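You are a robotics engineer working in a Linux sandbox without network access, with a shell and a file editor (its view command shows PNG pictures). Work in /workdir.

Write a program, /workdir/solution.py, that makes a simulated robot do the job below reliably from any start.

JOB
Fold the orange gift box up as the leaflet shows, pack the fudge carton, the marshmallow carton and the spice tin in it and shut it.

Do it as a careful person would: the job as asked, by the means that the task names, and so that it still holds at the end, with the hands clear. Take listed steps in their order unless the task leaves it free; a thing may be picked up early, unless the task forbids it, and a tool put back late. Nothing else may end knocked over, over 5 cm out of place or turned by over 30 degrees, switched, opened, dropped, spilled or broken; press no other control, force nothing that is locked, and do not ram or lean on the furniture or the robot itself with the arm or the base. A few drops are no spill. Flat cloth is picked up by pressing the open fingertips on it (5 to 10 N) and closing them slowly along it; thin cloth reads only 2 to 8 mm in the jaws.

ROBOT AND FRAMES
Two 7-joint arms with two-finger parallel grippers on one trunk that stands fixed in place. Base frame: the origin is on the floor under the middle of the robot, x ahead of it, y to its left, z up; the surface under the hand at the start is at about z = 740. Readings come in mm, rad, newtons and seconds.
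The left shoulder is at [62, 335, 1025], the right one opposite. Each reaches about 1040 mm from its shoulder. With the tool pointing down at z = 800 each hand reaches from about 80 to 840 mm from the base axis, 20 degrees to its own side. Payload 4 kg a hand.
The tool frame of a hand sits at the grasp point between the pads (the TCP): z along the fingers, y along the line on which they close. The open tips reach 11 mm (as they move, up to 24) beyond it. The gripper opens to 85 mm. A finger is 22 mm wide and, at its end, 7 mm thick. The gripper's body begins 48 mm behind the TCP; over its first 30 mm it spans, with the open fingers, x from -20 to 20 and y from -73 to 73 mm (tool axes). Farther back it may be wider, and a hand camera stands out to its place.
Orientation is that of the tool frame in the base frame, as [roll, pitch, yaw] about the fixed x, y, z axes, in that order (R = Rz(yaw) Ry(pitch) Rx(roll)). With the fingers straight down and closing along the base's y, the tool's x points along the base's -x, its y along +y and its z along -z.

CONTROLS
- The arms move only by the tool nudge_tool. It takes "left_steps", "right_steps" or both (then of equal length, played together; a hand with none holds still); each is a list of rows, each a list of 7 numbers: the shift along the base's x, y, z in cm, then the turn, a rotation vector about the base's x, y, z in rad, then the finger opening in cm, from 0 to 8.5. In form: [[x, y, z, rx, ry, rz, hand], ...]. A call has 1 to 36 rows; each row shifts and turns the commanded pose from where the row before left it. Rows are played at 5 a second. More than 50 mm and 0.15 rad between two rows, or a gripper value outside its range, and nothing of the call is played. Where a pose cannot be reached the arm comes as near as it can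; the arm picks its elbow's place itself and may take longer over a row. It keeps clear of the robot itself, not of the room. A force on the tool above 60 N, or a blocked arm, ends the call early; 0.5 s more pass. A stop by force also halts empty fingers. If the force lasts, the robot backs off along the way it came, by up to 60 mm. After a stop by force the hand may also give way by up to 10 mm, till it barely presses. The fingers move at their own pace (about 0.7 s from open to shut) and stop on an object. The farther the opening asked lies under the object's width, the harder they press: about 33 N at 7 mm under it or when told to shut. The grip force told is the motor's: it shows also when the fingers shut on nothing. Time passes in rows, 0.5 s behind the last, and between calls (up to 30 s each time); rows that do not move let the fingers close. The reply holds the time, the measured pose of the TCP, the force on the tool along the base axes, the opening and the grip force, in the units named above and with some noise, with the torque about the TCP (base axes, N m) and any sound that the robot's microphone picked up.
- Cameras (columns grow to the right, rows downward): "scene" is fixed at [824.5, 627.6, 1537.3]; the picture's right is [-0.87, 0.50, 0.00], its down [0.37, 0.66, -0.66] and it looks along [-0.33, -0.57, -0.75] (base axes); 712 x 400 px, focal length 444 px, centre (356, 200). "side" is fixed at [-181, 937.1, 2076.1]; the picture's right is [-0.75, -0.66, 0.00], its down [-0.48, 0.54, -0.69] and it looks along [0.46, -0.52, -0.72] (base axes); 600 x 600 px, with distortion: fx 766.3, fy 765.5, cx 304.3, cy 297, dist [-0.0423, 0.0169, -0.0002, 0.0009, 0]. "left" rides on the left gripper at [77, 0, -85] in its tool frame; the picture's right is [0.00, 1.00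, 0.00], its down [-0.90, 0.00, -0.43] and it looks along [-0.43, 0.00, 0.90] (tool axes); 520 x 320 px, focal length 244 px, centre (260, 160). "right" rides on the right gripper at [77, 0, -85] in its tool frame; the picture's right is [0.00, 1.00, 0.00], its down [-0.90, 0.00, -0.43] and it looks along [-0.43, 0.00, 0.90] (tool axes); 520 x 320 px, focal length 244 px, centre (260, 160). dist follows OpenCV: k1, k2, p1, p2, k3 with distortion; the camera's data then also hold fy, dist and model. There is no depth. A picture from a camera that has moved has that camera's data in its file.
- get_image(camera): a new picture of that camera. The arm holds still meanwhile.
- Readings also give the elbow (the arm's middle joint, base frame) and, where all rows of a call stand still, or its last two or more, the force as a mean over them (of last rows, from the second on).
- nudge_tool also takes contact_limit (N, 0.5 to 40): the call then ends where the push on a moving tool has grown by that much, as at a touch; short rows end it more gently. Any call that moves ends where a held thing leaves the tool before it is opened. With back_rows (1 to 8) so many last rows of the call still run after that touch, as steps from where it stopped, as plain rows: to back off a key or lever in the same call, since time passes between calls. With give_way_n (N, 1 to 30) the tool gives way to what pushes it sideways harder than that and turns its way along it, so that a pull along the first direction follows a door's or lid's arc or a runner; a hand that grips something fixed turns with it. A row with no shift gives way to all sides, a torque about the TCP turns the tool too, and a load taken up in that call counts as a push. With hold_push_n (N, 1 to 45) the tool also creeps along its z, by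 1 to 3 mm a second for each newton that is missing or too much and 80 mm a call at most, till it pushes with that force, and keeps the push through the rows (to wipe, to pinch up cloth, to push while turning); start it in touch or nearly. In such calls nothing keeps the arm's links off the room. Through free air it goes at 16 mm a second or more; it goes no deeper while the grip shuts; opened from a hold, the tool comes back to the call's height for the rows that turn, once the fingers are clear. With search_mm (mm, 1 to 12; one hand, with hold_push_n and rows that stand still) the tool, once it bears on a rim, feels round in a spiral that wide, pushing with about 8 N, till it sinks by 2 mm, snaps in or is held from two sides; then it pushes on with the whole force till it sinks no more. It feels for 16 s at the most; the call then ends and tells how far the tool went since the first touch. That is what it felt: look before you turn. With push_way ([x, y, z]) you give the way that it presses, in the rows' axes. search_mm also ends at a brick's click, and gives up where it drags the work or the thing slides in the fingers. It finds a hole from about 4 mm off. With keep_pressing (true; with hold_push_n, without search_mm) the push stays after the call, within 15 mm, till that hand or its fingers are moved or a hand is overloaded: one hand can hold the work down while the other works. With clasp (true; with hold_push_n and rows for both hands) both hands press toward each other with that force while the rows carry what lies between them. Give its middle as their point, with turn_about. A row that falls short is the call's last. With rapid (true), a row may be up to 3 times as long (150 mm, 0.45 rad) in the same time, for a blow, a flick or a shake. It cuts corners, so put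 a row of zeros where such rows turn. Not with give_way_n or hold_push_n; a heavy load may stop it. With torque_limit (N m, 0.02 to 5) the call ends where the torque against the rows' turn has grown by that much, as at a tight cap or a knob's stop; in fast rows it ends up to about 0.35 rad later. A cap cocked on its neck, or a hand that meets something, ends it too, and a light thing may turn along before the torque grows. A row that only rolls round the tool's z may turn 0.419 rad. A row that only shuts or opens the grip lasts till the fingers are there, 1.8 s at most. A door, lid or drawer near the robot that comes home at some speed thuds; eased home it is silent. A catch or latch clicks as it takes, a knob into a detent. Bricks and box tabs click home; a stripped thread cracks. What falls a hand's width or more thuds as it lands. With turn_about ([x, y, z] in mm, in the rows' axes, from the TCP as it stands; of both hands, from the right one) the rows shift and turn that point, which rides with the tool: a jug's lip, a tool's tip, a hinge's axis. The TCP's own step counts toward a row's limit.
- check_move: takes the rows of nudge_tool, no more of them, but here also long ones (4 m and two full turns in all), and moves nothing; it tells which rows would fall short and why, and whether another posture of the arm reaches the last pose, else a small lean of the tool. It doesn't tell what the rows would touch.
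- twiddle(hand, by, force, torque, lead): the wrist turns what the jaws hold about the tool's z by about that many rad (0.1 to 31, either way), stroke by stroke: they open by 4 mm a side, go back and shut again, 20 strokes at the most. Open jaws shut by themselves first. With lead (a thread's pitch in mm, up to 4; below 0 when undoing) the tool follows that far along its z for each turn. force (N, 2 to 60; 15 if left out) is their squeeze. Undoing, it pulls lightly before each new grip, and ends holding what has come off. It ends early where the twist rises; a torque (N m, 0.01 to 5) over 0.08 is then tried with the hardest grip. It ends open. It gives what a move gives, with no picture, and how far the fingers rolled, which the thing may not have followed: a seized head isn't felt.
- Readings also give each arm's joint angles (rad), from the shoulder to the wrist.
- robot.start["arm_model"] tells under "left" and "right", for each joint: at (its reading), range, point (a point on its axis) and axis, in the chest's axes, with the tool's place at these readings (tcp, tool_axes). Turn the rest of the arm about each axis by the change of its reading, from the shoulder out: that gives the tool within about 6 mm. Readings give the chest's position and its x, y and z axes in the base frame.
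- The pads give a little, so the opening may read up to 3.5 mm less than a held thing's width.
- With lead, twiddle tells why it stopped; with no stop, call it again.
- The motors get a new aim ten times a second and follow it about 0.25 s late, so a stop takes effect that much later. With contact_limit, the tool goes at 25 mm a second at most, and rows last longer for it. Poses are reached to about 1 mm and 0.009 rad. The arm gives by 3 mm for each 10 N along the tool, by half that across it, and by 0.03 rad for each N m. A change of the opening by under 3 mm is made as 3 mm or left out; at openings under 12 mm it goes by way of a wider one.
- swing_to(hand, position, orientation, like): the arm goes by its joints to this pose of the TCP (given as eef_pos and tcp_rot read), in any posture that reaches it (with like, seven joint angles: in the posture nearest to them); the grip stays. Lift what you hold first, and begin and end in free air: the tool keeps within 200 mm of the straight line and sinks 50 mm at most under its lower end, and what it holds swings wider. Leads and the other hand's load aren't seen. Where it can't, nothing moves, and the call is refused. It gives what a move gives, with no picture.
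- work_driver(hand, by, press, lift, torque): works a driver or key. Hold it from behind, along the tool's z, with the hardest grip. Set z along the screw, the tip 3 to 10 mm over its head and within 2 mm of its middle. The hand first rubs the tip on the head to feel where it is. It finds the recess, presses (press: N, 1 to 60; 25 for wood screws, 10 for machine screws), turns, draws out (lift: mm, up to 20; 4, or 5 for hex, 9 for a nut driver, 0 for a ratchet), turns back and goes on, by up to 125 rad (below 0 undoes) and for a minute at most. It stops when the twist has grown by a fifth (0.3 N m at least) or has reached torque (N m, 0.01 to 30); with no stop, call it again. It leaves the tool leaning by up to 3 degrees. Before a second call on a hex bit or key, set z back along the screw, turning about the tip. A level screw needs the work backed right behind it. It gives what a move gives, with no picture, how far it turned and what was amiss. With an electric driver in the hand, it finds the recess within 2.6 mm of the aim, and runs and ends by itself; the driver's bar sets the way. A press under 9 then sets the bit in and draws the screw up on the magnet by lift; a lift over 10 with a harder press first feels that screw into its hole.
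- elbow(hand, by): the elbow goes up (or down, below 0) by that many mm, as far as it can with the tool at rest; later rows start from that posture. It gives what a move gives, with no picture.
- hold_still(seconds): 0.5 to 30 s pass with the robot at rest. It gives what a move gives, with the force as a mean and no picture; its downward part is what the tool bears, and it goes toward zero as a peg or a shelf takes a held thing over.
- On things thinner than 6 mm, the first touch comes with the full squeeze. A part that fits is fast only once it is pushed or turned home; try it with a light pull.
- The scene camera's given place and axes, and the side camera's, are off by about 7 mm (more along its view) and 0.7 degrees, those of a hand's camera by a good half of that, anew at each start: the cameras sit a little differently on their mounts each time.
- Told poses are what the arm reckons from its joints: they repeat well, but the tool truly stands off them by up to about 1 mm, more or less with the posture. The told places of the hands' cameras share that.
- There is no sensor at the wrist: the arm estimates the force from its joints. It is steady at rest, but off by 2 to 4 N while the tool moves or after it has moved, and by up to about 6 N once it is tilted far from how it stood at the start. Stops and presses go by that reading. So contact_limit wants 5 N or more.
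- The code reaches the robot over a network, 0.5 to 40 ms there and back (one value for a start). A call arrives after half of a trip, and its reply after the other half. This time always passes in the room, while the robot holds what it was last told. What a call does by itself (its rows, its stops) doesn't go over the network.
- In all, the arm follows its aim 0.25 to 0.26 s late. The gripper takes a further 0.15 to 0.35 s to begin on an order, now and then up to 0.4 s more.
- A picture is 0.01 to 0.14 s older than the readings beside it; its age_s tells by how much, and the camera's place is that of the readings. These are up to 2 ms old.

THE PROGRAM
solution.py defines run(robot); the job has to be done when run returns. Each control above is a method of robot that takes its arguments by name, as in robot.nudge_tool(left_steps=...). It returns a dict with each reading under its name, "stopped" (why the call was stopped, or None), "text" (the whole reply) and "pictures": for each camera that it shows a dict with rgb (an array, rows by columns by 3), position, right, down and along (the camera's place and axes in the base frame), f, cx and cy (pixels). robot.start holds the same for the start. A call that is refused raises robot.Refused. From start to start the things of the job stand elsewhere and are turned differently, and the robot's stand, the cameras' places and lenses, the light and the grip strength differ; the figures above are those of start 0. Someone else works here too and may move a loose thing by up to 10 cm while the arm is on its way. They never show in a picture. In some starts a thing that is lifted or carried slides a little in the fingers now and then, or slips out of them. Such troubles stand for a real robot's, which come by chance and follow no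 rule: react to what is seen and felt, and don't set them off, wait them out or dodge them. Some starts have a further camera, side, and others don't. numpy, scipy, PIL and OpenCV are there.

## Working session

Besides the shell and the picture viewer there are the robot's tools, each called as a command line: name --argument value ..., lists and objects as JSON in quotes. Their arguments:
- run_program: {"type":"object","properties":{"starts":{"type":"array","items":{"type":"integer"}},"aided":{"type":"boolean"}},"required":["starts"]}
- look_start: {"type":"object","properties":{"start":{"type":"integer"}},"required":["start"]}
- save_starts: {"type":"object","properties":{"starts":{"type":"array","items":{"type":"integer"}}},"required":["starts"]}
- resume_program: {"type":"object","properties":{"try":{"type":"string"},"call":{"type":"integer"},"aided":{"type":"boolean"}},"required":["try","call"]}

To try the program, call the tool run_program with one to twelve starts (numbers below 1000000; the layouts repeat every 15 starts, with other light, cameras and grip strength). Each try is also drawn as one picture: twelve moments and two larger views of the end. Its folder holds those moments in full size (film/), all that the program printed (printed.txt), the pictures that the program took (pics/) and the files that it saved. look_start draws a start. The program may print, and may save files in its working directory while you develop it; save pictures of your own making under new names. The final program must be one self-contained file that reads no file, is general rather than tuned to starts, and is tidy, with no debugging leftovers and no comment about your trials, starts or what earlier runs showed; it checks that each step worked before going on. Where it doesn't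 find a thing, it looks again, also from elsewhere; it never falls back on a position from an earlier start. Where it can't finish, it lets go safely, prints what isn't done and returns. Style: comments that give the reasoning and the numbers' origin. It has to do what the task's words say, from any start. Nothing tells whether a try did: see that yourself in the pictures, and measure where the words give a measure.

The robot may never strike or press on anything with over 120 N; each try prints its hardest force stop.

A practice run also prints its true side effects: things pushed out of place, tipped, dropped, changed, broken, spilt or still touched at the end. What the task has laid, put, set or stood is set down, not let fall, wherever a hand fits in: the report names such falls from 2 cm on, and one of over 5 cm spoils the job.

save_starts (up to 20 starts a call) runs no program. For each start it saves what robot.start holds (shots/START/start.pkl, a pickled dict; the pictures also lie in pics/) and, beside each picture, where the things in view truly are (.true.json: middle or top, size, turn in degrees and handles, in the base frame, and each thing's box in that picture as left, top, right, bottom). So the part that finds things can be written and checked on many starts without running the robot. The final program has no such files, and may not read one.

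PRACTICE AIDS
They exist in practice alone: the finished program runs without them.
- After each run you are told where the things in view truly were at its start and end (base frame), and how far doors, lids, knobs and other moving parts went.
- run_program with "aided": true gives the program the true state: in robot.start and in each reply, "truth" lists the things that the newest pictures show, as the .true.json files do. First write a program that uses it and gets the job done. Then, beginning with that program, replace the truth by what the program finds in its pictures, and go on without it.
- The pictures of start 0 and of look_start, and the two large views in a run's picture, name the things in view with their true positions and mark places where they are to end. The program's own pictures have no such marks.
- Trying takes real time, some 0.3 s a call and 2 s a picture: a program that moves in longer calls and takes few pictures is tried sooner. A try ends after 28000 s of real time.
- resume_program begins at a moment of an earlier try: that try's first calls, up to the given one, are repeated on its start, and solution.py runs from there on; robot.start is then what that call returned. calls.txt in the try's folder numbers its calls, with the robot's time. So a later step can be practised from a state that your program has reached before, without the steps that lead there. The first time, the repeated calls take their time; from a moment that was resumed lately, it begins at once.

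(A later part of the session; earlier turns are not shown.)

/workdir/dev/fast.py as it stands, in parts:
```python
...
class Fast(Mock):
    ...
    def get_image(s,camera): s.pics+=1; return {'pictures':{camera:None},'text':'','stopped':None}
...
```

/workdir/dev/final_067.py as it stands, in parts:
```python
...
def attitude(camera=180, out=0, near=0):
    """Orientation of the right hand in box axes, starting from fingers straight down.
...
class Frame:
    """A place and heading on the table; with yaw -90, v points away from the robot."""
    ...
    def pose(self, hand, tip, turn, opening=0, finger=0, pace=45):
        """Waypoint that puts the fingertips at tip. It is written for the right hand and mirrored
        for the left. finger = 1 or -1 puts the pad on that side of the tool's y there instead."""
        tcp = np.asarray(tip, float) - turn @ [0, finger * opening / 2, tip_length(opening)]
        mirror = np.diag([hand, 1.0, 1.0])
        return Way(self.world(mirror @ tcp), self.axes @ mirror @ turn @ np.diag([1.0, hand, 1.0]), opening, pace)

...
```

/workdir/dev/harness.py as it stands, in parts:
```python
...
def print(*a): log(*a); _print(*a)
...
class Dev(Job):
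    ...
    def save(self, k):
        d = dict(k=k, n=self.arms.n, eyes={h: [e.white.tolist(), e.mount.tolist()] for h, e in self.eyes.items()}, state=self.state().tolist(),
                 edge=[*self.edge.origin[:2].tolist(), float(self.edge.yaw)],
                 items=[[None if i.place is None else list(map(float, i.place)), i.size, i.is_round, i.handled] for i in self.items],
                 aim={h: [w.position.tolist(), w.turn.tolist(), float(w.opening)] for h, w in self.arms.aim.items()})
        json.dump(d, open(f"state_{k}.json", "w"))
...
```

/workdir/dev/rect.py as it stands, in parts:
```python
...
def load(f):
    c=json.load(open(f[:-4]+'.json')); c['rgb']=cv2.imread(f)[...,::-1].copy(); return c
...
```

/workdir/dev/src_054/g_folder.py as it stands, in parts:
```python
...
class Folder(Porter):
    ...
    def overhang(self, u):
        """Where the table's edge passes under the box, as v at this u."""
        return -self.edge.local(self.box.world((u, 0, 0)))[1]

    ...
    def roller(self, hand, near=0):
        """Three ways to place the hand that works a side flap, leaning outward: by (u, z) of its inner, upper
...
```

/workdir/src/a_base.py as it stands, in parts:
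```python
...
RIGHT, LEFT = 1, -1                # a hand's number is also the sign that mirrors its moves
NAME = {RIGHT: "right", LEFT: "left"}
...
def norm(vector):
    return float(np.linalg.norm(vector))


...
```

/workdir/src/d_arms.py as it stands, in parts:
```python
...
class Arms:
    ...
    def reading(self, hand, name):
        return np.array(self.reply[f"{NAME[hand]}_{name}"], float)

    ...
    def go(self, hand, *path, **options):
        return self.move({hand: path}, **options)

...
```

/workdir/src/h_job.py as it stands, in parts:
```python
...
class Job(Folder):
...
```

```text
truly, parts that move: orange gift box left back ear turns from 90 (shut) to 0 (open) degrees: 0 at the start, -0.6 to 151.7 on the way, 89.6 at the end; orange gift box right inner wall turns from 90 (shut) to 0 (open) degrees: 0 at the start, 0 to 109.4 on the way, 97.5 at the end; orange gift box left lid wing turns from 90 (shut) to 0 (open) degrees: 0 at the start, -2.5 to 152.5 on the way, 89 at the end; orange gift box left outer wall turns from 90 (shut) to 0 (open) degrees: 0 at the start, -0.1 to 94.1 on the way, 89.5 at the end; orange gift box left wall top turns from 90 (shut) to 0 (open) degrees: 0 at the start, 0 to 89.6 on the way, 85.1 at the end; orange gift box right back ear turns from 90 (shut) to 0 (open) degrees: 0 at the start, 0 to 158.4 on the way, 89.6 at the end; orange gift box left inner wall turns from 90 (shut) to 0 (open) degrees: 0 at the start, 0 to 114 on the way, 94.2 at the end; orange gift box right lid wing turns from 90 (shut) to 0 (open) degrees: 0 at the start, -1.1 to 153.7 on the way, 89 at the end
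shut the lid: not done yet
The box is folded, packed and shut.

start 120: the program ran to its end; ended at 796 s after 394 calls; force stops 0; side effects: none; picture: runs/067_start120/film.png
truly, at the start (base frame, mm): orange gift box middle [525.0, 51.0, 741.0], turned -100.0 degrees; fudge carton middle [605.0, 407.0, 755.0], turned 167.0 degrees; orange gift box inside top [529.0, 51.0, 743.0], turned -100.0 degrees; marshmallow carton middle [453.0, 354.0, 756.0], turned -24.0 degrees; spice tin middle [722.0, -229.0, 756.0], turned -171.0 degrees; orange gift box right wall top middle [496.0, -106.0, 741.0], turned to 0.0 degrees (shut 90.0, open 0.0); orange gift box right outer wall middle [502.0, -74.0, 741.0], turned to 0.0 degrees (shut 90.0, open 0.0); orange gift box right inner wall middle [490.0, -137.0, 741.0], turned to 0.0 degrees (shut 90.0, open 0.0); orange gift box right back ear middle [591.0, -85.0, 741.0], turned to 0.0 degrees (shut 90.0, open 0.0); orange gift box right front ear middle [415.0, -53.0, 741.0], turned to -0.0 degrees (shut 90.0, open 0.0); orange gift box right lid wing middle [683.0, -88.0, 741.0], turned to 0.0 degrees (shut 90.0, open 0.0); orange gift box back wall middle [614.0, 35.0, 741.0], turned to -0.0 degrees (shut 90.0, open 0.0); orange gift box left inner wall middle [559.0, 240.0, 741.0], turned to 0.0 degrees (shut 90.0, open 0.0); orange gift box front wall middle [436.0, 67.0, 741.0], turned to 0.0 degrees (shut 90.0, open 0.0); orange gift box lid middle [701.0, 19.0, 741.0], turned to -0.0 degrees (shut 90.0, open 0.0); orange gift box left wall top middle [553.0, 209.0, 741.0], turned to 0.0 degrees (shut 90.0, open 0.0)
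truly, at the end (base frame, mm): orange gift box middle [518.0, 0.0, 741.0], turned -93.0 degrees; fudge carton middle [523.0, 47.0, 758.0], turned -3.0 degrees; orange gift box inside top [522.0, 0.0, 743.0], turned -93.0 degrees; marshmallow carton middle [515.0, -4.0, 759.0], turned 177.0 degrees; spice tin middle [505.0, -53.0, 759.0], turned -127.0 degrees; orange gift box right wall top middle [514.0, -95.0, 800.0], turned to 82.3 degrees (shut 90.0, open 0.0); orange gift box left wall top middle [523.0, 95.0, 800.0], turned to 80.4 degrees (shut 90.0, open 0.0); orange gift box right lid wing middle [514.0, -87.0, 776.0], turned to 89.0 degrees (shut 90.0, open 0.0); orange gift box right outer wall middle [514.0, -98.0, 771.0], turned to 89.6 degrees (shut 90.0, open 0.0); orange gift box left lid wing middle [522.0, 87.0, 776.0], turned to 89.0 degrees (shut 90.0, open 0.0); orange gift box right inner wall middle [514.0, -91.0, 772.0], turned to 96.9 degrees (shut 90.0, open 0.0); orange gift box left outer wall middle [523.0, 99.0, 771.0], turned to 89.6 degrees (shut 90.0, open 0.0); orange gift box left inner wall middle [523.0, 91.0, 772.0], turned to 98.8 degrees (shut 90.0, open 0.0); orange gift box right back ear middle [548.0, -96.0, 769.0], turned to 89.6 degrees (shut 90.0, open 0.0); orange gift box left front ear middle [488.0, 97.0, 770.0], turned to 89.5 degrees (shut 90.0, open 0.0); orange gift box right front ear middle [479.0, -93.0, 770.0], turned to 89.5 degrees (shut 90.0, open 0.0)
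truly, parts that move: orange gift box right wall top turns from 90 (shut) to 0 (open) degrees: 0 at the start, 0 to 99.3 on the way, 82.3 at the end; orange gift box right outer wall turns from 90 (shut) to 0 (open) degrees: 0 at the start, 0 to 93.4 on the way, 89.6 at the end; orange gift box right inner wall turns from 90 (shut) to 0 (open) degrees: 0 at the start, 0 to 108.8 on the way, 96.9 at the end; orange gift box right back ear turns from 90 (shut) to 0 (open) degrees: 0 at the start, 0 to 155.2 on the way, 89.6 at the end; orange gift box right front ear turns from 90 (shut) to 0 (open) degrees: -0 at the start, -0 to 156.8 on the way, 89.5 at the end; orange gift box right lid wing turns from 90 (shut) to 0 (open) degrees: 0 at the start, -1.2 to 152.7 on the way, 89 at the end; orange gift box back wall turns from 90 (shut) to 0 (open) degrees: -0 at the start, -0.8 to 133.7 on the way, 89.2 at the end; orange gift box left inner wall turns from 90 (shut) to 0 (open) degrees: 0 at the start, 0 to 111 on the way, 98.8 at the end
The box is folded, packed and shut.

start 121: the program ran to its end; ended at 818 s after 429 calls; force stops 0; side effects: none; picture: runs/067_start121/film.png
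truly, at the start (base frame, mm): orange gift box middle [558.0, -45.0, 741.0], turned -115.0 degrees; fudge carton middle [764.0, 424.0, 755.0], turned -64.0 degrees; orange gift box inside top [561.0, -47.0, 743.0], turned -115.0 degrees; marshmallow carton middle [472.0, 183.0, 756.0], turned 15.0 degrees; spice tin middle [624.0, -372.0, 756.0], turned -35.0 degrees; orange gift box left front ear middle [527.0, 103.0, 741.0], turned to -0.0 degrees (shut 90.0, open 0.0); orange gift box left inner wall middle [637.0, 129.0, 741.0], turned to 0.0 degrees (shut 90.0, open 0.0); orange gift box left wall top middle [624.0, 100.0, 741.0], turned to 0.0 degrees (shut 90.0, open 0.0); orange gift box left outer wall middle [611.0, 71.0, 741.0], turned to 0.0 degrees (shut 90.0, open 0.0); orange gift box right front ear middle [426.0, -119.0, 741.0], turned to -0.0 degrees (shut 90.0, open 0.0); orange gift box right wall top middle [491.0, -191.0, 741.0], turned to 0.0 degrees (shut 90.0, open 0.0); orange gift box right outer wall middle [504.0, -161.0, 741.0], turned to 0.0 degrees (shut 90.0, open 0.0); orange gift box right inner wall middle [478.0, -220.0, 741.0], turned to 0.0 degrees (shut 90.0, open 0.0); orange gift box front wall middle [476.0, -8.0, 741.0], turned to 0.0 degrees (shut 90.0, open 0.0); orange gift box left back ear middle [690.0, 29.0, 741.0], turned to 0.0 degrees (shut 90.0, open 0.0); orange gift box right back ear middle [588.0, -194.0, 741.0], turned to 0.0 degrees (shut 90.0, open 0.0)
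truly, at the end (base frame, mm): orange gift box middle [522.0, -2.0, 741.0], turned -91.0 degrees; fudge carton middle [525.0, 48.0, 758.0], turned 179.0 degrees; orange gift box inside top [526.0, -3.0, 743.0], turned -91.0 degrees; marshmallow carton middle [519.0, -4.0, 759.0], turned 179.0 degrees; spice tin middle [510.0, -57.0, 759.0], turned 11.0 degrees; orange gift box right wall top middle [521.0, -98.0, 800.0], turned to 82.1 degrees (shut 90.0, open 0.0); orange gift box left wall top middle [524.0, 93.0, 800.0], turned to 82.2 degrees (shut 90.0, open 0.0); orange gift box right lid wing middle [521.0, -90.0, 776.0], turned to 89.0 degrees (shut 90.0, open 0.0); orange gift box left lid wing middle [524.0, 85.0, 776.0], turned to 89.0 degrees (shut 90.0, open 0.0); orange gift box right outer wall middle [521.0, -101.0, 771.0], turned to 89.6 degrees (shut 90.0, open 0.0); orange gift box left outer wall middle [524.0, 96.0, 771.0], turned to 89.6 degrees (shut 90.0, open 0.0); orange gift box right inner wall middle [521.0, -94.0, 772.0], turned to 97.1 degrees (shut 90.0, open 0.0); orange gift box left inner wall middle [524.0, 89.0, 772.0], turned to 97.0 degrees (shut 90.0, open 0.0); orange gift box right back ear middle [554.0, -98.0, 769.0], turned to 89.6 degrees (shut 90.0, open 0.0); orange gift box right front ear middle [486.0, -97.0, 770.0], turned to 89.5 degrees (shut 90.0, open 0.0); orange gift box left front ear middle [489.0, 93.0, 770.0], turned to 89.6 degrees (shut 90.0, open 0.0)
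truly, parts that move: orange gift box left front ear turns from 90 (shut) to 0 (open) degrees: -0 at the start, -0 to 163.5 on the way, 89.6 at the end; orange gift box left inner wall turns from 90 (shut) to 0 (open) degrees: 0 at the start, 0 to 110.8 on the way, 97 at the end; orange gift box left wall top turns from 90 (shut) to 0 (open) degrees: 0 at the start, 0 to 86.4 on the way, 82.2 at the end; orange gift box left outer wall turns from 90 (shut) to 0 (open) degrees: 0 at the start, -0.3 to 93.8 on the way, 89.6 at the end; orange gift box right front ear turns from 90 (shut) to 0 (open) degrees: -0 at the start, -0 to 157 on the way, 89.5 at the end; orange gift box right wall top turns from 90 (shut) to 0 (open) degrees: 0 at the start, 0 to 99.4 on the way, 82.1 at the end; orange gift box right outer wall turns from 90 (shut) to 0 (open) degrees: 0 at the start, 0 to 93.1 on the way, 89.6 at the end; orange gift box right inner wall turns from 90 (shut) to 0 (open) degrees: 0 at the start, 0 to 108.3 on the way, 97.1 at the end
pack the fudge carton: the fudge carton has slipped from the fingers
pack the fudge carton: not done yet
The box is folded, packed and shut.

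start 122: the program ran to its end; ended at 847 s after 441 calls; force stops 0; side effects: none; picture: runs/067_start122/film.png
truly, at the start (base frame, mm): orange gift box middle [548.0, 72.0, 741.0], turned 58.0 degrees; fudge carton middle [694.0, 333.0, 755.0], turned -10.0 degrees; orange gift box inside top [545.0, 74.0, 743.0], turned 58.0 degrees; marshmallow carton middle [534.0, 276.0, 756.0], turned -150.0 degrees; spice tin middle [602.0, -184.0, 756.0], turned 125.0 degrees; orange gift box left wall top middle [463.0, -63.0, 741.0], turned to 0.0 degrees (shut 90.0, open 0.0); orange gift box left outer wall middle [480.0, -36.0, 741.0], turned to 0.0 degrees (shut 90.0, open 0.0); orange gift box left inner wall middle [446.0, -90.0, 741.0], turned to 0.0 degrees (shut 90.0, open 0.0); orange gift box left back ear middle [408.0, 16.0, 741.0], turned to 0.0 degrees (shut 90.0, open 0.0); orange gift box left front ear middle [559.0, -79.0, 741.0], turned to -0.0 degrees (shut 90.0, open 0.0); orange gift box back wall middle [471.0, 120.0, 741.0], turned to -0.0 degrees (shut 90.0, open 0.0); orange gift box left lid wing middle [337.0, 77.0, 741.0], turned to 0.0 degrees (shut 90.0, open 0.0); orange gift box front wall middle [625.0, 24.0, 741.0], turned to 0.0 degrees (shut 90.0, open 0.0); orange gift box lid middle [396.0, 168.0, 741.0], turned to -0.0 degrees (shut 90.0, open 0.0); orange gift box right lid wing middle [453.0, 260.0, 741.0], turned to 0.0 degrees (shut 90.0, open 0.0); orange gift box right back ear middle [538.0, 223.0, 741.0], turned to 0.0 degrees (shut 90.0, open 0.0)
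truly, at the end (base frame, mm): orange gift box middle [513.0, -1.0, 741.0], turned -94.0 degrees; fudge carton middle [518.0, 47.0, 758.0], turned 176.0 degrees; orange gift box inside top [517.0, -1.0, 743.0], turned -94.0 degrees; marshmallow carton middle [509.0, -4.0, 759.0], turned -4.0 degrees; spice tin middle [498.0, -49.0, 759.0], turned 169.0 degrees; orange gift box right wall top middle [507.0, -96.0, 800.0], turned to 82.1 degrees (shut 90.0, open 0.0); orange gift box left wall top middle [519.0, 94.0, 800.0], turned to 88.3 degrees (shut 90.0, open 0.0); orange gift box right lid wing middle [507.0, -88.0, 776.0], turned to 88.9 degrees (shut 90.0, open 0.0); orange gift box right outer wall middle [506.0, -99.0, 771.0], turned to 89.6 degrees (shut 90.0, open 0.0); orange gift box right inner wall middle [507.0, -92.0, 772.0], turned to 97.1 degrees (shut 90.0, open 0.0); orange gift box left lid wing middle [518.0, 86.0, 776.0], turned to 88.9 degrees (shut 90.0, open 0.0); orange gift box left outer wall middle [519.0, 98.0, 771.0], turned to 89.5 degrees (shut 90.0, open 0.0); orange gift box right back ear middle [540.0, -98.0, 769.0], turned to 89.6 degrees (shut 90.0, open 0.0); orange gift box left inner wall middle [519.0, 90.0, 771.0], turned to 91.0 degrees (shut 90.0, open 0.0); orange gift box left front ear middle [485.0, 96.0, 770.0], turned to 89.5 degrees (shut 90.0, open 0.0); orange gift box right front ear middle [472.0, -93.0, 770.0], turned to 89.5 degrees (shut 90.0, open 0.0)
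truly, parts that move: orange gift box left wall top turns from 90 (shut) to 0 (open) degrees: 0 at the start, 0 to 93 on the way, 88.3 at the end; orange gift box left outer wall turns from 90 (shut) to 0 (open) degrees: 0 at the start, 0 to 94.6 on the way, 89.5 at the end; orange gift box left inner wall turns from 90 (shut) to 0 (open) degrees: 0 at the start, 0 to 110.5 on the way, 91 at the end; orange gift box left back ear turns from 90 (shut) to 0 (open) degrees: 0 at the start, -1.1 to 153.3 on the way, 89.5 at the end; orange gift box left front ear turns from 90 (shut) to 0 (open) degrees: -0 at the start, -0 to 163.1 on the way, 89.5 at the end; orange gift box back wall turns from 90 (shut) to 0 (open) degrees: -0 at the start, -1 to 133.9 on the way, 89.2 at the end; orange gift box left lid wing turns from 90 (shut) to 0 (open) degrees: 0 at the start, -1.3 to 151.4 on the way, 88.9 at the end; orange gift box front wall turns from 90 (shut) to 0 (open) degrees: 0 at the start, 0 to 131.3 on the way, 89.2 at the end
move the things to be packed aside: the spice tin has slipped from the fingers
move the things to be packed aside: not done yet
The box is folded, packed and shut.

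start 123: the program ran to its end; ended at 820 s after 422 calls; force stops 0; side effects: none; picture: runs/067_start123/film.png
truly, at the start (base frame, mm): orange gift box middle [619.0, 103.0, 741.0], turned 161.0 degrees; fudge carton middle [521.0, 378.0, 755.0], turned -32.0 degrees; orange gift box inside top [618.0, 99.0, 743.0], turned 161.0 degrees; marshmallow carton middle [601.0, 411.0, 756.0], turned -90.0 degrees; spice tin middle [722.0, -220.0, 756.0], turned 156.0 degrees; orange gift box right front ear middle [533.0, 228.0, 741.0], turned to -0.0 degrees (shut 90.0, open 0.0); orange gift box right inner wall middle [438.0, 167.0, 741.0], turned to 0.0 degrees (shut 90.0, open 0.0); orange gift box right wall top middle [468.0, 156.0, 741.0], turned to 0.0 degrees (shut 90.0, open 0.0); orange gift box right lid wing middle [457.0, -32.0, 741.0], turned to 0.0 degrees (shut 90.0, open 0.0); orange gift box right outer wall middle [499.0, 145.0, 741.0], turned to 0.0 degrees (shut 90.0, open 0.0); orange gift box front wall middle [649.0, 188.0, 741.0], turned to 0.0 degrees (shut 90.0, open 0.0); orange gift box right back ear middle [474.0, 59.0, 741.0], turned to 0.0 degrees (shut 90.0, open 0.0); orange gift box lid middle [559.0, -66.0, 741.0], turned to -0.0 degrees (shut 90.0, open 0.0); orange gift box tuck flap middle [531.0, -147.0, 741.0], turned to -0.0 degrees (shut 90.0, open 0.0); orange gift box back wall middle [589.0, 17.0, 741.0], turned to -0.0 degrees (shut 90.0, open 0.0); orange gift box left front ear middle [764.0, 147.0, 741.0], turned to -0.0 degrees (shut 90.0, open 0.0)
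truly, at the end (base frame, mm): orange gift box middle [518.0, 2.0, 741.0], turned -92.0 degrees; fudge carton middle [520.0, 51.0, 758.0], turned 178.0 degrees; orange gift box inside top [522.0, 1.0, 743.0], turned -92.0 degrees; marshmallow carton middle [515.0, 0.0, 759.0], turned 177.0 degrees; spice tin middle [505.0, -51.0, 759.0], turned -160.0 degrees; orange gift box right wall top middle [516.0, -94.0, 799.0], turned to 90.7 degrees (shut 90.0, open 0.0); orange gift box left wall top middle [521.0, 97.0, 800.0], turned to 87.5 degrees (shut 90.0, open 0.0); orange gift box right lid wing middle [516.0, -86.0, 776.0], turned to 88.9 degrees (shut 90.0, open 0.0); orange gift box right outer wall middle [516.0, -97.0, 771.0], turned to 89.5 degrees (shut 90.0, open 0.0); orange gift box left lid wing middle [521.0, 89.0, 776.0], turned to 88.9 degrees (shut 90.0, open 0.0); orange gift box left outer wall middle [521.0, 100.0, 771.0], turned to 89.5 degrees (shut 90.0, open 0.0); orange gift box right inner wall middle [516.0, -90.0, 771.0], turned to 88.6 degrees (shut 90.0, open 0.0); orange gift box left inner wall middle [521.0, 93.0, 771.0], turned to 91.8 degrees (shut 90.0, open 0.0); orange gift box right back ear middle [549.0, -95.0, 769.0], turned to 89.6 degrees (shut 90.0, open 0.0); orange gift box left front ear middle [487.0, 98.0, 770.0], turned to 89.5 degrees (shut 90.0, open 0.0); orange gift box right front ear middle [481.0, -93.0, 770.0], turned to 89.5 degrees (shut 90.0, open 0.0)
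truly, parts that move: orange gift box right front ear turns from 90 (shut) to 0 (open) degrees: -0 at the start, -0 to 160.7 on the way, 89.5 at the end; orange gift box right inner wall turns from 90 (shut) to 0 (open) degrees: 0 at the start, 0 to 108.8 on the way, 88.6 at the end; orange gift box right wall top turns from 90 (shut) to 0 (open) degrees: 0 at the start, 0 to 99.1 on the way, 90.7 at the end; orange gift box right lid wing turns from 90 (shut) to 0 (open) degrees: 0 at the start, -0.9 to 150.7 on the way, 88.9 at the end; orange gift box right outer wall turns from 90 (shut) to 0 (open) degrees: 0 at the start, 0 to 94.1 on the way, 89.5 at the end; orange gift box front wall turns from 90 (shut) to 0 (open) degrees: 0 at the start, 0 to 131.7 on the way, 89.3 at the end; orange gift box right back ear turns from 90 (shut) to 0 (open) degrees: 0 at the start, 0 to 156.2 on the way, 89.6 at the end; orange gift box lid turns from 90 (shut) to 0 (open) degrees: -0 at the start, -4.4 to 91.1 on the way, 91.1 at the end
move the things to be packed aside: the fingers met something on their way down to the fudge carton
move the things to be packed aside: not done yet
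The box is folded, packed and shut.
```

```bash
cd /workdir && awk '$2>340 && $2<500' runs/067_start115/calls.txt | tr '\n' ';'; echo; tail -32 runs/067_start119/calls.txt | tr '\n' ';'; ls runs/067_start115/pics | grep png | tr '\n' ' '; cat > dev/sheet.py <<'E'
from PIL import Image, ImageDraw
import glob,os,sys
def sheet(files,out,cols=3,w=520,h=320):
    rows=(len(files)+cols-1)//cols
    S=Image.new('RGB',(w*cols,h*rows))
    for i,f in enumerate(files):
        im=Image.open(f).convert('RGB'); s=min(w/im.width,h/im.height); im=im.resize((int(im.width*s),int(im.height*s)))
        ImageDraw.Draw(im).text((4,4),'/'.join(f.split('/')[-3::2]),fill=(255,255,0)); S.paste(im,((i%cols)*w,(i//cols)*h))
    S.save(out)
if __name__=='__main__': sheet(sys.argv[3:],sys.argv[1],int(sys.argv[2]))
E
python dev/sheet.py /tmp/a.png 3 $(ls runs/067_start119/pics/*.png | tail -9)
```

```text
180 340.2 s nudge_tool;181 345.2 s nudge_tool;182 345.2 s get_image;183 346.6 s nudge_tool;184 347.9 s nudge_tool;185 350.8 s nudge_tool;186 352.1 s nudge_tool;187 353.1 s nudge_tool;188 356.9 s nudge_tool;189 360.9 s swing_to;190 360.9 s get_image;191 360.9 s get_image;192 368.8 s nudge_tool;193 369.5 s nudge_tool;194 371.0 s swing_to;195 371.0 s get_image;196 373.2 s nudge_tool;197 378.0 s nudge_tool;198 380.0 s hold_still;199 382.3 s nudge_tool;200 383.4 s nudge_tool;201 385.4 s nudge_tool;202 385.4 s get_image;203 385.4 s get_image;204 389.7 s nudge_tool;205 390.4 s nudge_tool;206 391.4 s swing_to;207 391.4 s get_image;208 393.6 s nudge_tool;209 396.9 s nudge_tool;210 398.2 s nudge_tool;211 399.3 s nudge_tool;212 400.6 s nudge_tool;213 401.7 s nudge_tool;214 402.6 s nudge_tool;215 403.7 s nudge_tool;216 406.6 s nudge_tool;217 406.6 s get_image;218 406.6 s get_image;219 409.0 s nudge_tool;220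 409.8 s nudge_tool;221 409.8 s get_image;222 412.1 s nudge_tool;223 416.8 s nudge_tool;224 418.8 s hold_still;225 421.4 s nudge_tool;226 422.6 s nudge_tool;227 425.3 s nudge_tool;228 425.3 s get_image;229 425.4 s get_image;230 432.1 s nudge_tool;231 438.3 s nudge_tool;232 440.6 s swing_to;233 440.6 s get_image;234 442.3 s nudge_tool;235 443.6 s nudge_tool;236 447.9 s nudge_tool;237 449.1 s nudge_tool;238 450.0 s nudge_tool;239 452.0 s nudge_tool;240 454.6 s swing_to;241 454.6 s get_image;242 454.7 s get_image;243 457.5 s nudge_tool;244 458.3 s nudge_tool;245 458.3 s get_image;246 460.3 s nudge_tool;247 462.9 s elbow;248 466.8 s nudge_tool;249 468.8 s nudge_tool;250 472.1 s nudge_tool;251 473.1 s nudge_tool;252 473.9 s nudge_tool;253 475.8 s nudge_tool;254 482.8 s nudge_tool;255 482.8 s get_image;256 486.2 s nudge_tool;257 489.9 s nudge_tool;258 491.4 s nudge_tool;259 492.9 s nudge_tool;260 495.6 s nudge_tool;261 496.8 s nudge_tool;262 497.9 s nudge_tool;
390 766.7 s nudge_tool;391 770.3 s hold_still;392 772.7 s nudge_tool;393 773.9 s nudge_tool;394 775.2 s nudge_tool;395 778.3 s nudge_tool;396 778.3 s get_image;397 778.4 s get_image;398 784.1 s nudge_tool;399 785.6 s nudge_tool;400 785.6 s get_image;401 787.6 s nudge_tool;402 791.1 s nudge_tool;403 792.5 s nudge_tool;404 796.2 s nudge_tool;405 799.1 s nudge_tool;406 803.6 s hold_still;407 805.1 s nudge_tool;408 807.1 s nudge_tool;409 807.1 s get_image;410 807.2 s get_image;411 810.4 s nudge_tool;412 811.1 s nudge_tool;413 811.2 s get_image;414 813.3 s nudge_tool;415 815.1 s nudge_tool;416 817.6 s nudge_tool;417 822.2 s hold_still;418 823.7 s nudge_tool;419 826.1 s nudge_tool;420 826.2 s get_image;421 826.3 s get_image;000_left.png 000_right.png 000_scene.png 000_side.png 005_right.png 006_left.png 009_right.png 010_left.png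 012_right.png 013_left.png 016_right.png 017_left.png 020_left.png 032_left.png 045_right.png 058_right.png 059_left.png 062_right.png 063_left.png 070_right.png 071_left.png 074_right.png 075_left.png 085_right.png 086_left.png 090_left.png 102_right.png 103_left.png 106_right.png 114_right.png 115_left.png 119_left.png 132_right.png 133_left.png 136_right.png 144_right.png 145_left.png 150_left.png 164_right.png 165_left.png 169_right.png 176_right.png 177_left.png 182_right.png 195_right.png 196_left.png 200_left.png 212_right.png 213_left.png 217_right.png 226_right.png 227_left.png 231_left.png 239_right.png 240_left.png 244_right.png 255_right.png 256_left.png 259_right.png 267_right.png 268_left.png 272_right.png 281_right.png 282_left.png 285_left.png 296_right.png 307_right.png 308_left.png 311_right.png 319_right.png 320_left.png 323_right.png 335_left.png 344_right.png 345_left.png 349_right.png 357_right.png 358_left.png 360_right.png 361_left.png 363_left.png 370_right.png 378_left.png 380_right.png 381_left.png 383_left.png 390_right.png 398_left.png 400_right.png 401_left.png 403_right.png 410_left.png 418_right.png 420_right.png 421_left.png 426_left.png 440_right.png 441_left.png 444_left.png 454_right.png 455_left.png 458_right.png 467_right.png 468_left.png 471_right.png 481_right.png 482_left.png 
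```

View /tmp/a.png

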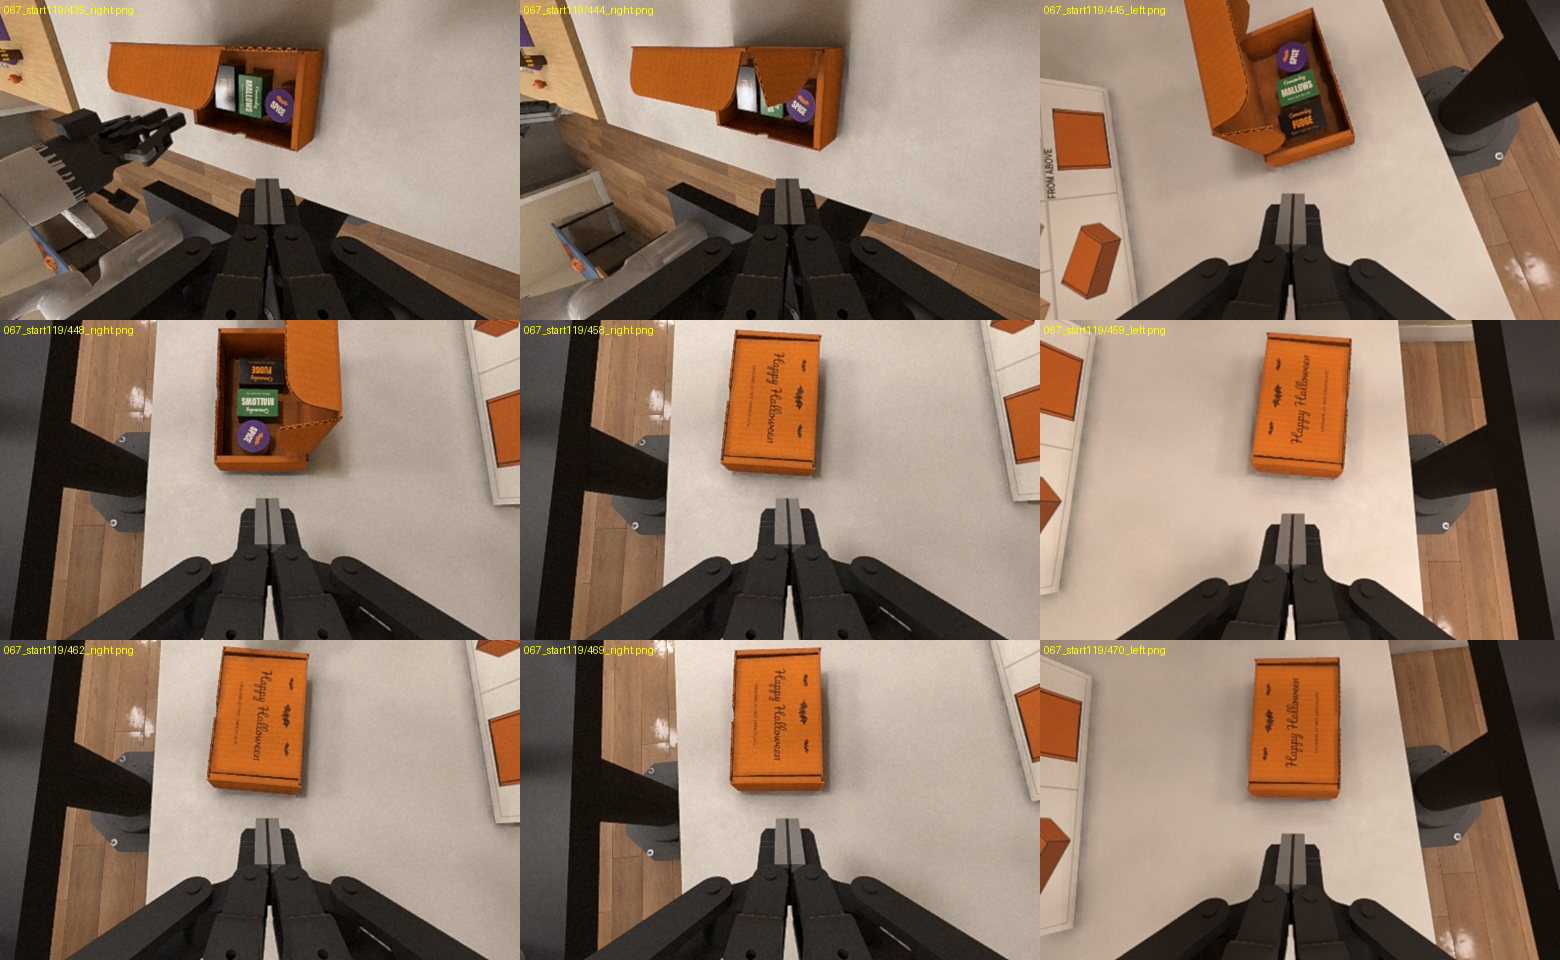

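```bash
cd /workdir && cat > solution.py <<'E'
def run(robot):
    print(robot.start["text"][:1200])
    for c in ("scene","right","left","side"):
        try: r=robot.get_image(camera=c)
        except robot.Refused: continue
E
cp solution.py dev/peek.py; python - <<'E'
import json, numpy as np,glob
for f in sorted(glob.glob('/workdir/runs/05[24]*/joints.json')):
    J=json.load(open(f))
    js=[j for j in J if j['fn']=='outer_wall' and 'right_steps' in j['args']]
    j=js[0]; i=J.index(j); p=np.array(J[i-1]['p']['1'])
    rows=np.array(j['args']['right_steps']); P=p+np.cumsum(rows[:,:3]*10,0)
    print(f[14:27],len(rows),np.round(P[12:15]).tolist(), np.round(J[i-1]['q']['1'],2))
E
```

```text
052_start60/j 21 [[317.0, -186.0, 726.0], [317.0, -183.0, 731.0], [317.0, -185.0, 755.0]] [ 0.34  0.24  0.4   1.94 -0.78  1.16 -2.  ]
052_start62/j 21 [[316.0, -184.0, 726.0], [316.0, -180.0, 731.0], [316.0, -182.0, 755.0]] [ 0.34  0.24  0.39  1.93 -0.78  1.15 -2.02]
052_start65/j 22 [[365.0, -224.0, 727.0], [366.0, -183.0, 727.0], [366.0, -180.0, 732.0]] [ 0.33  0.24  0.38  1.94 -0.78  1.15 -2.02]
052_start66/j 21 [[468.0, -186.0, 726.0], [468.0, -183.0, 731.0], [468.0, -185.0, 755.0]] [ 0.31  0.44  0.44  1.65 -0.83  1.28 -2.03]
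052_start69/j 21 [[316.0, -184.0, 726.0], [316.0, -181.0, 731.0], [316.0, -183.0, 755.0]] [ 0.32  0.24  0.36  1.93 -0.78  1.15 -2.01]
052_start71/j 21 [[267.0, -185.0, 726.0], [267.0, -182.0, 731.0], [267.0, -184.0, 755.0]] [ 0.33  0.24  0.39  1.94 -0.78  1.16 -2.01]
052_start73/j 21 [[315.0, -184.0, 726.0], [315.0, -181.0, 731.0], [315.0, -183.0, 755.0]] [ 0.31  0.24  0.36  1.93 -0.77  1.15 -2.02]
052_start74/j 21 [[317.0, -185.0, 727.0], [317.0, -182.0, 732.0], [317.0, -183.0, 755.0]] [ 0.34  0.24  0.39  1.94 -0.78  1.16 -2.01]
054_start61/j 21 [[366.0, -184.0, 726.0], [366.0, -181.0, 731.0], [366.0, -183.0, 755.0]] [ 0.33  0.24  0.38  1.94 -0.78  1.15 -2.01]
054_start63/j 21 [[368.0, -184.0, 726.0], [368.0, -181.0, 731.0], [368.0, -183.0, 755.0]] [ 0.32  0.24  0.37  1.94 -0.78  1.14 -2.01]
054_start67/j 21 [[268.0, -183.0, 727.0], [268.0, -180.0, 732.0], [268.0, -181.0, 755.0]] [ 0.34  0.24  0.39  1.93 -0.78  1.16 -2.01]
054_start68/j 21 [[465.0, -184.0, 726.0], [465.0, -181.0, 731.0], [465.0, -182.0, 755.0]] [ 0.3   0.44  0.41  1.66 -0.83  1.27 -2.03]
054_start70/j 21 [[265.0, -184.0, 726.0], [265.0, -181.0, 731.0], [265.0, -182.0, 755.0]] [ 0.33  0.24  0.38  1.93 -0.78  1.15 -2.02]
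054_start72/j 21 [[415.0, -187.0, 726.0], [415.0, -184.0, 731.0], [415.0, -185.0, 755.0]] [ 0.3   0.32  0.39  1.82 -0.8   1.2  -2.  ]
054_start75/j 21 [[319.0, -184.0, 726.0], [319.0, -181.0, 731.0], [319.0, -183.0, 755.0]] [ 0.36  0.24  0.43  1.94 -0.79  1.16 -2.  ]
054_start79/j 21 [[418.0, -182.0, 726.0], [418.0, -179.0, 731.0], [418.0, -181.0, 754.0]] [ 0.32  0.34  0.39  1.81 -0.8   1.2  -2.02]
054_start80/j 21 [[367.0, -183.0, 727.0], [367.0, -180.0, 732.0], [367.0, -181.0, 755.0]] [ 0.34  0.24  0.39  1.93 -0.78  1.16 -2.01]
054_start81/j 21 [[465.0, -183.0, 727.0], [465.0, -180.0, 732.0], [465.0, -181.0, 755.0]] [ 0.32  0.43  0.43  1.66 -0.83  1.27 -2.03]
054_start83/j 21 [[467.0, -184.0, 726.0], [467.0, -181.0, 731.0], [467.0, -182.0, 755.0]] [ 0.3   0.44  0.41  1.64 -0.83  1.27 -2.04]
054_start85/j 21 [[267.0, -183.0, 726.0], [267.0, -180.0, 731.0], [267.0, -182.0, 755.0]] [ 0.34  0.24  0.39  1.93 -0.78  1.16 -2.  ]
```

resume_program --try "067_start115" --call 209 --aided true

```text
start 115: the program ran to its end; ended at 397 s after 4 calls; force stops 1, the hardest at 60 N; side effects: gift box is still touched; picture: runs/068_start115/film.png
truly, at the start (base frame, mm): orange gift box middle [528.0, -129.0, 741.0], turned 20.0 degrees; fudge carton middle [555.0, 225.0, 755.0], turned 89.0 degrees; orange gift box inside top [527.0, -125.0, 743.0], turned 20.0 degrees; marshmallow carton middle [700.0, 321.0, 756.0], turned 127.0 degrees; spice tin middle [698.0, -303.0, 756.0], turned 106.0 degrees; orange gift box front wall middle [559.0, -213.0, 741.0], turned to 0.0 degrees (shut 90.0, open 0.0); orange gift box left front ear middle [444.0, -255.0, 741.0], turned to -0.0 degrees (shut 90.0, open 0.0); orange gift box left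 outer wall middle [408.0, -173.0, 741.0], turned to 0.0 degrees (shut 90.0, open 0.0); orange gift box left wall top middle [378.0, -184.0, 741.0], turned to 0.0 degrees (shut 90.0, open 0.0); orange gift box back wall middle [497.0, -44.0, 741.0], turned to -0.0 degrees (shut 90.0, open 0.0); orange gift box left inner wall middle [348.0, -195.0, 741.0], turned to 0.0 degrees (shut 90.0, open 0.0); orange gift box left back ear middle [382.0, -87.0, 741.0], turned to 0.0 degrees (shut 90.0, open 0.0); orange gift box right front ear middle [674.0, -170.0, 741.0], turned to -0.0 degrees (shut 90.0, open 0.0); orange gift box right outer wall middle [648.0, -84.0, 741.0], turned to 0.0 degrees (shut 90.0, open 0.0); orange gift box tuck flap middle [436.0, 120.0, 741.0], turned to -0.0 degrees (shut 90.0, open 0.0); orange gift box right wall top middle [678.0, -73.0, 741.0], turned to 0.0 degrees (shut 90.0, open 0.0)
truly, at the end (base frame, mm): orange gift box middle [309.0, 40.0, 741.0], turned -90.0 degrees; fudge carton middle [548.0, 400.0, 755.0], turned 90.0 degrees; orange gift box inside top [313.0, 40.0, 743.0], turned -90.0 degrees; marshmallow carton middle [670.0, 400.0, 756.0], turned 126.0 degrees; spice tin middle [670.0, -399.0, 756.0], turned 106.0 degrees; orange gift box left front ear middle [263.0, 134.0, 777.0], turned to 91.8 degrees (shut 90.0, open 0.0); orange gift box front wall middle [238.0, 40.0, 768.0], turned to 68.8 degrees (shut 90.0, open 0.0); orange gift box back wall middle [382.0, 40.0, 768.0], turned to 67.3 degrees (shut 90.0, open 0.0); orange gift box right inner wall middle [310.0, -152.0, 742.0], turned to 0.0 degrees (shut 90.0, open 0.0); orange gift box left back ear middle [356.0, 137.0, 778.0], turned to 86.4 degrees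 (shut 90.0, open 0.0); orange gift box left outer wall middle [309.0, 158.0, 763.0], turned to 48.2 degrees (shut 90.0, open 0.0); orange gift box right wall top middle [310.0, -120.0, 742.0], turned to 0.0 degrees (shut 90.0, open 0.0); orange gift box left wall top middle [309.0, 179.0, 787.0], turned to 1.3 degrees (shut 90.0, open 0.0); orange gift box left inner wall middle [309.0, 199.0, 812.0], turned to 1.4 degrees (shut 90.0, open 0.0); orange gift box right front ear middle [264.0, -55.0, 777.0], turned to 90.4 degrees (shut 90.0, open 0.0); orange gift box right back ear middle [356.0, -54.0, 778.0], turned to 90.6 degrees (shut 90.0, open 0.0)
truly, parts that move: orange gift box front wall turns from 90 (shut) to 0 (open) degrees: 0 at the start, 0 to 133 on the way, 68.8 at the end; orange gift box left front ear turns from 90 (shut) to 0 (open) degrees: -0 at the start, -0 to 161.5 on the way, 91.8 at the end; orange gift box left outer wall turns from 90 (shut) to 0 (open) degrees: 0 at the start, -0.2 to 94.2 on the way, 48.2 at the end; orange gift box left wall top turns from 90 (shut) to 0 (open) degrees: 0 at the start, 0 to 6.8 on the way, 1.3 at the end; orange gift box back wall turns from 90 (shut) to 0 (open) degrees: -0 at the start, -1.1 to 134 on the way, 67.3 at the end; orange gift box left inner wall turns from 90 (shut) to 0 (open) degrees: 0 at the start, 0 to 5.2 on the way, 1.4 at the end; orange gift box left back ear turns from 90 (shut) to 0 (open) degrees: 0 at the start, -0.5 to 152.2 on the way, 86.4 at the end; orange gift box right front ear turns from 90 (shut) to 0 (open) degrees: -0 at the start, -0 to 159 on the way, 90.4 at the end
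t: 396.9
left_eef_pos: [309.6, 72.4, 768.7]
left_tcp_rot: [3.135, 0.263, 1.567]
left_force: [0.1, 0.8, 2.3]
left_moment: [-0.05, 0.27, -0.15]
left_opening: 0.0
left_grasp_force: 15.1
left_joint angles: [0.421, 0.614, -0.262, 2.32, -0.75, 0.087, -1.449]
left_elbow: [282.0, 237.0, 1370.0]
right_eef_pos: [266.5, -216.6, 726.7]
right_tcp_rot: [2.168, -0.269, -3.129]
right_force: [0.4, 0.8, 1.9]
right_moment: [-0.07, -0.13, 0.1]
right_opening: 0.0
right_grasp_force: 19.7
right_joint angles: [-0.232, 1.189, 0.346, 2.295, -1.201, 1.143, -1.407]
right_elbow: [438.9, -425.1, 1180.0]
right joints allow a turn about the tool's z of: [1.745, -6.283]
chest position: [-0.1, 0.0, 1024.7]
chest axes: [[1.0, 0.0, 0.0001], [0.0, 1.0, 0.0], [-0.0001, 0.0, 1.0]]
stops so far: 1, the hardest at 60 N
stopped in row 14 (right hand): the force on the tool passed its limit at 60 N (the readings are from after the stop); the commanded pose is now the measured one
```

```bash
cd /workdir && python dev/sheet.py /tmp/a.png 2 $(ls runs/068_start115/pics/*.png) && python - <<'E'
import sys; sys.path.insert(0,'/workdir/dev')
import importlib.util, numpy as np
sp=importlib.util.spec_from_file_location('s','/workdir/dev/final_067.py'); s=importlib.util.module_from_spec(sp); sp.loader.exec_module(s)
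np.set_printoptions(precision=1,suppress=True)
box=s.Frame(309,40)
for tip,lean in (((245,-27),55),((204,-27),55)):
    w=box.pose(1,(tip[0],-46,tip[1]),s.attitude(180,lean,-15),0,1)
    print(w.position, w.turn.round(2).tolist())
    for nm,p in (('tip',(-11,7,24)),('pad base',(-11,12,-14)),('knuckle',(-18,50,-30)),('knuckle',(-18,-50,-30)),('body',(-20,73,-48)),('body',(-20,-73,-48)),('body',(-20,73,-78)),('body',(-20,-73,-78)),('cyl',(-38,0,-80)),('cyl',(-27,27,-80)),('cyl',(-27,-27,-80)),('cam',(97,0,-85))):
        print(nm,p,w.position+w.turn@p)
E
grep -h "^edge" runs/054_start70/log.txt runs/054_start85/log.txt runs/047_start55/log.txt | cut -c1-60
```

```text
[ 266.6 -224.7  726.3] [[-0.97, 0.21, -0.15], [-0.0, 0.57, 0.82], [0.26, 0.79, -0.55]]
tip (-11, 7, 24) [ 275.1 -201.   715.7]
pad base (-11, 12, -14) [ 281.8 -229.2  740.7]
knuckle (-18, 50, -30) [ 299.  -220.6  777.8]
knuckle (-18, -50, -30) [ 277.8 -277.9  698.7]
body (-20, 73, -48) [ 308.5 -222.1  805.5]
body (-20, -73, -48) [ 277.5 -305.9  690. ]
body (-20, 73, -78) [ 312.9 -246.7  822.1]
body (-20, -73, -78) [ 282.  -330.4  706.6]
cyl (-38, 0, -80) [ 315.1 -290.2  760.8]
cyl (-27, 27, -80) [ 310.2 -274.7  785. ]
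cyl (-27, -27, -80) [ 298.8 -305.7  742.3]
cam (97, 0, -85) [ 185.5 -294.3  798.5]
[ 266.6 -183.7  726.3] [[-0.97, 0.21, -0.15], [-0.0, 0.57, 0.82], [0.26, 0.79, -0.55]]
tip (-11, 7, 24) [ 275.1 -160.   715.7]
pad base (-11, 12, -14) [ 281.8 -188.2  740.7]
knuckle (-18, 50, -30) [ 299.  -179.6  777.8]
knuckle (-18, -50, -30) [ 277.8 -236.9  698.7]
body (-20, 73, -48) [ 308.5 -181.1  805.5]
body (-20, -73, -48) [ 277.5 -264.9  690. ]
body (-20, 73, -78) [ 312.9 -205.7  822.1]
body (-20, -73, -78) [ 282.  -289.4  706.6]
cyl (-38, 0, -80) [ 315.1 -249.2  760.8]
cyl (-27, 27, -80) [ 310.2 -233.7  785. ]
cyl (-27, -27, -80) [ 298.8 -264.7  742.3]
cam (97, 0, -85) [ 185.5 -253.3  798.5]
edge 288.0 -90.0 [array([ 5.1, -0.5, -6.6, -0.3,  0.1,  0.1]
edge 290.0 -90.0 [array([-1.5,  0.7, -0.7, -0. , -0.1, -0.2]
edge 288.0 -90.0 [array([ 0.6,  1.9,  2.8, -0.4, -0.2, -0.3]
```

View /tmp/a.png

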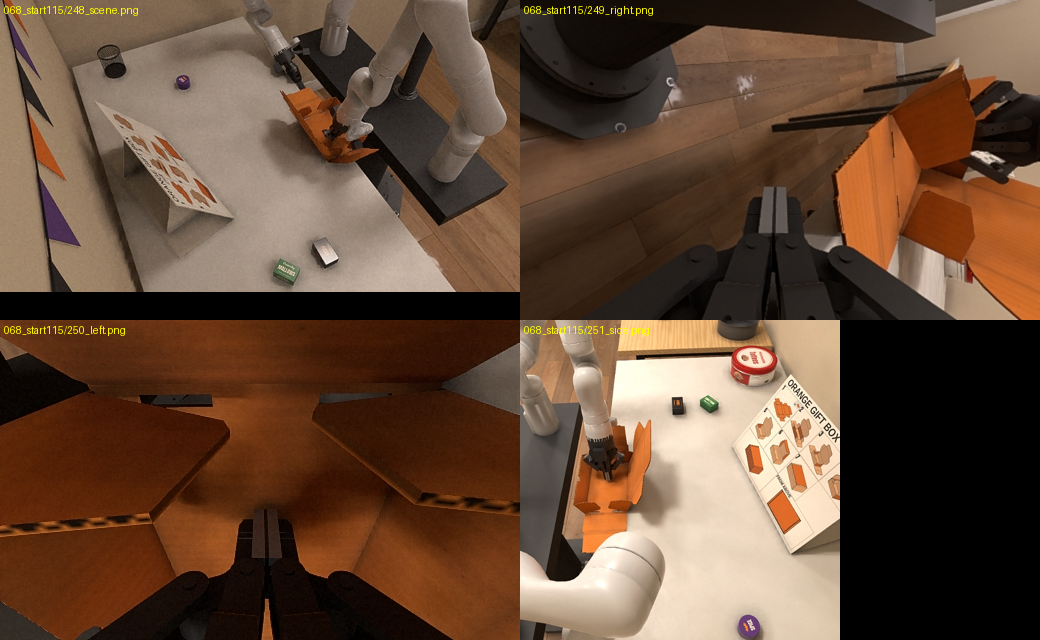

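```bash
cd /workdir && cat src/*.py > solution.py && cat >> solution.py <<'E'
def run(robot):
    np.set_printoptions(precision=2, suppress=True, linewidth=200)
    j=Job(robot); j.box=Frame(309.3,40); j.edge=Frame(289,0); a=j.arms
    for h in NAME: a.aim[h]=a.aim[h]._replace(opening=0)
    def say(t): print(t,'R',a.reading(RIGHT,'eef_pos'),a.reading(RIGHT,'force'),'L',a.reading(LEFT,'force'),a.reading(LEFT,'joint angles')[5],a.reading(RIGHT,'joint angles'))
    say('start')
    at,flap,tips=j.roller(RIGHT,near=-15); v=j.overhang(210)-26
    try:
        for p in ((250,110,50),(250,40,55),(245,-10,55),(245,-27,55),(225,-27,55),(204,-27,55)):
            a.go(RIGHT,at(p[:2],p[2],0,v)._replace(pace=45 if p[1]>0 else 8)); say(p)
        for dz in (-30,-33,-36,-39,-42):
            a.go(RIGHT,at((204,dz),55,0,v)); say(dz)
            if norm(a.reading(RIGHT,'force'))>10: break
        a.go(RIGHT,at((204,-27),55,0,v))
        for dv in (2,4,6,8,10):
            a.go(RIGHT,at((204,-27),55,0,v+dv)); say(('dv',dv))
            if norm(a.reading(RIGHT,'force'))>10: break
        a.go(RIGHT,at((204,-27),55,0,v))
        for dv in (-3,-6,-9,-12,-15):
            a.go(RIGHT,at((204,-27),55,0,v+dv)); say(('dv',dv))
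            if norm(a.reading(RIGHT,'force'))>10: break
    except Trouble as t: print(t); say('end')
E
```

```text
(no output)
```

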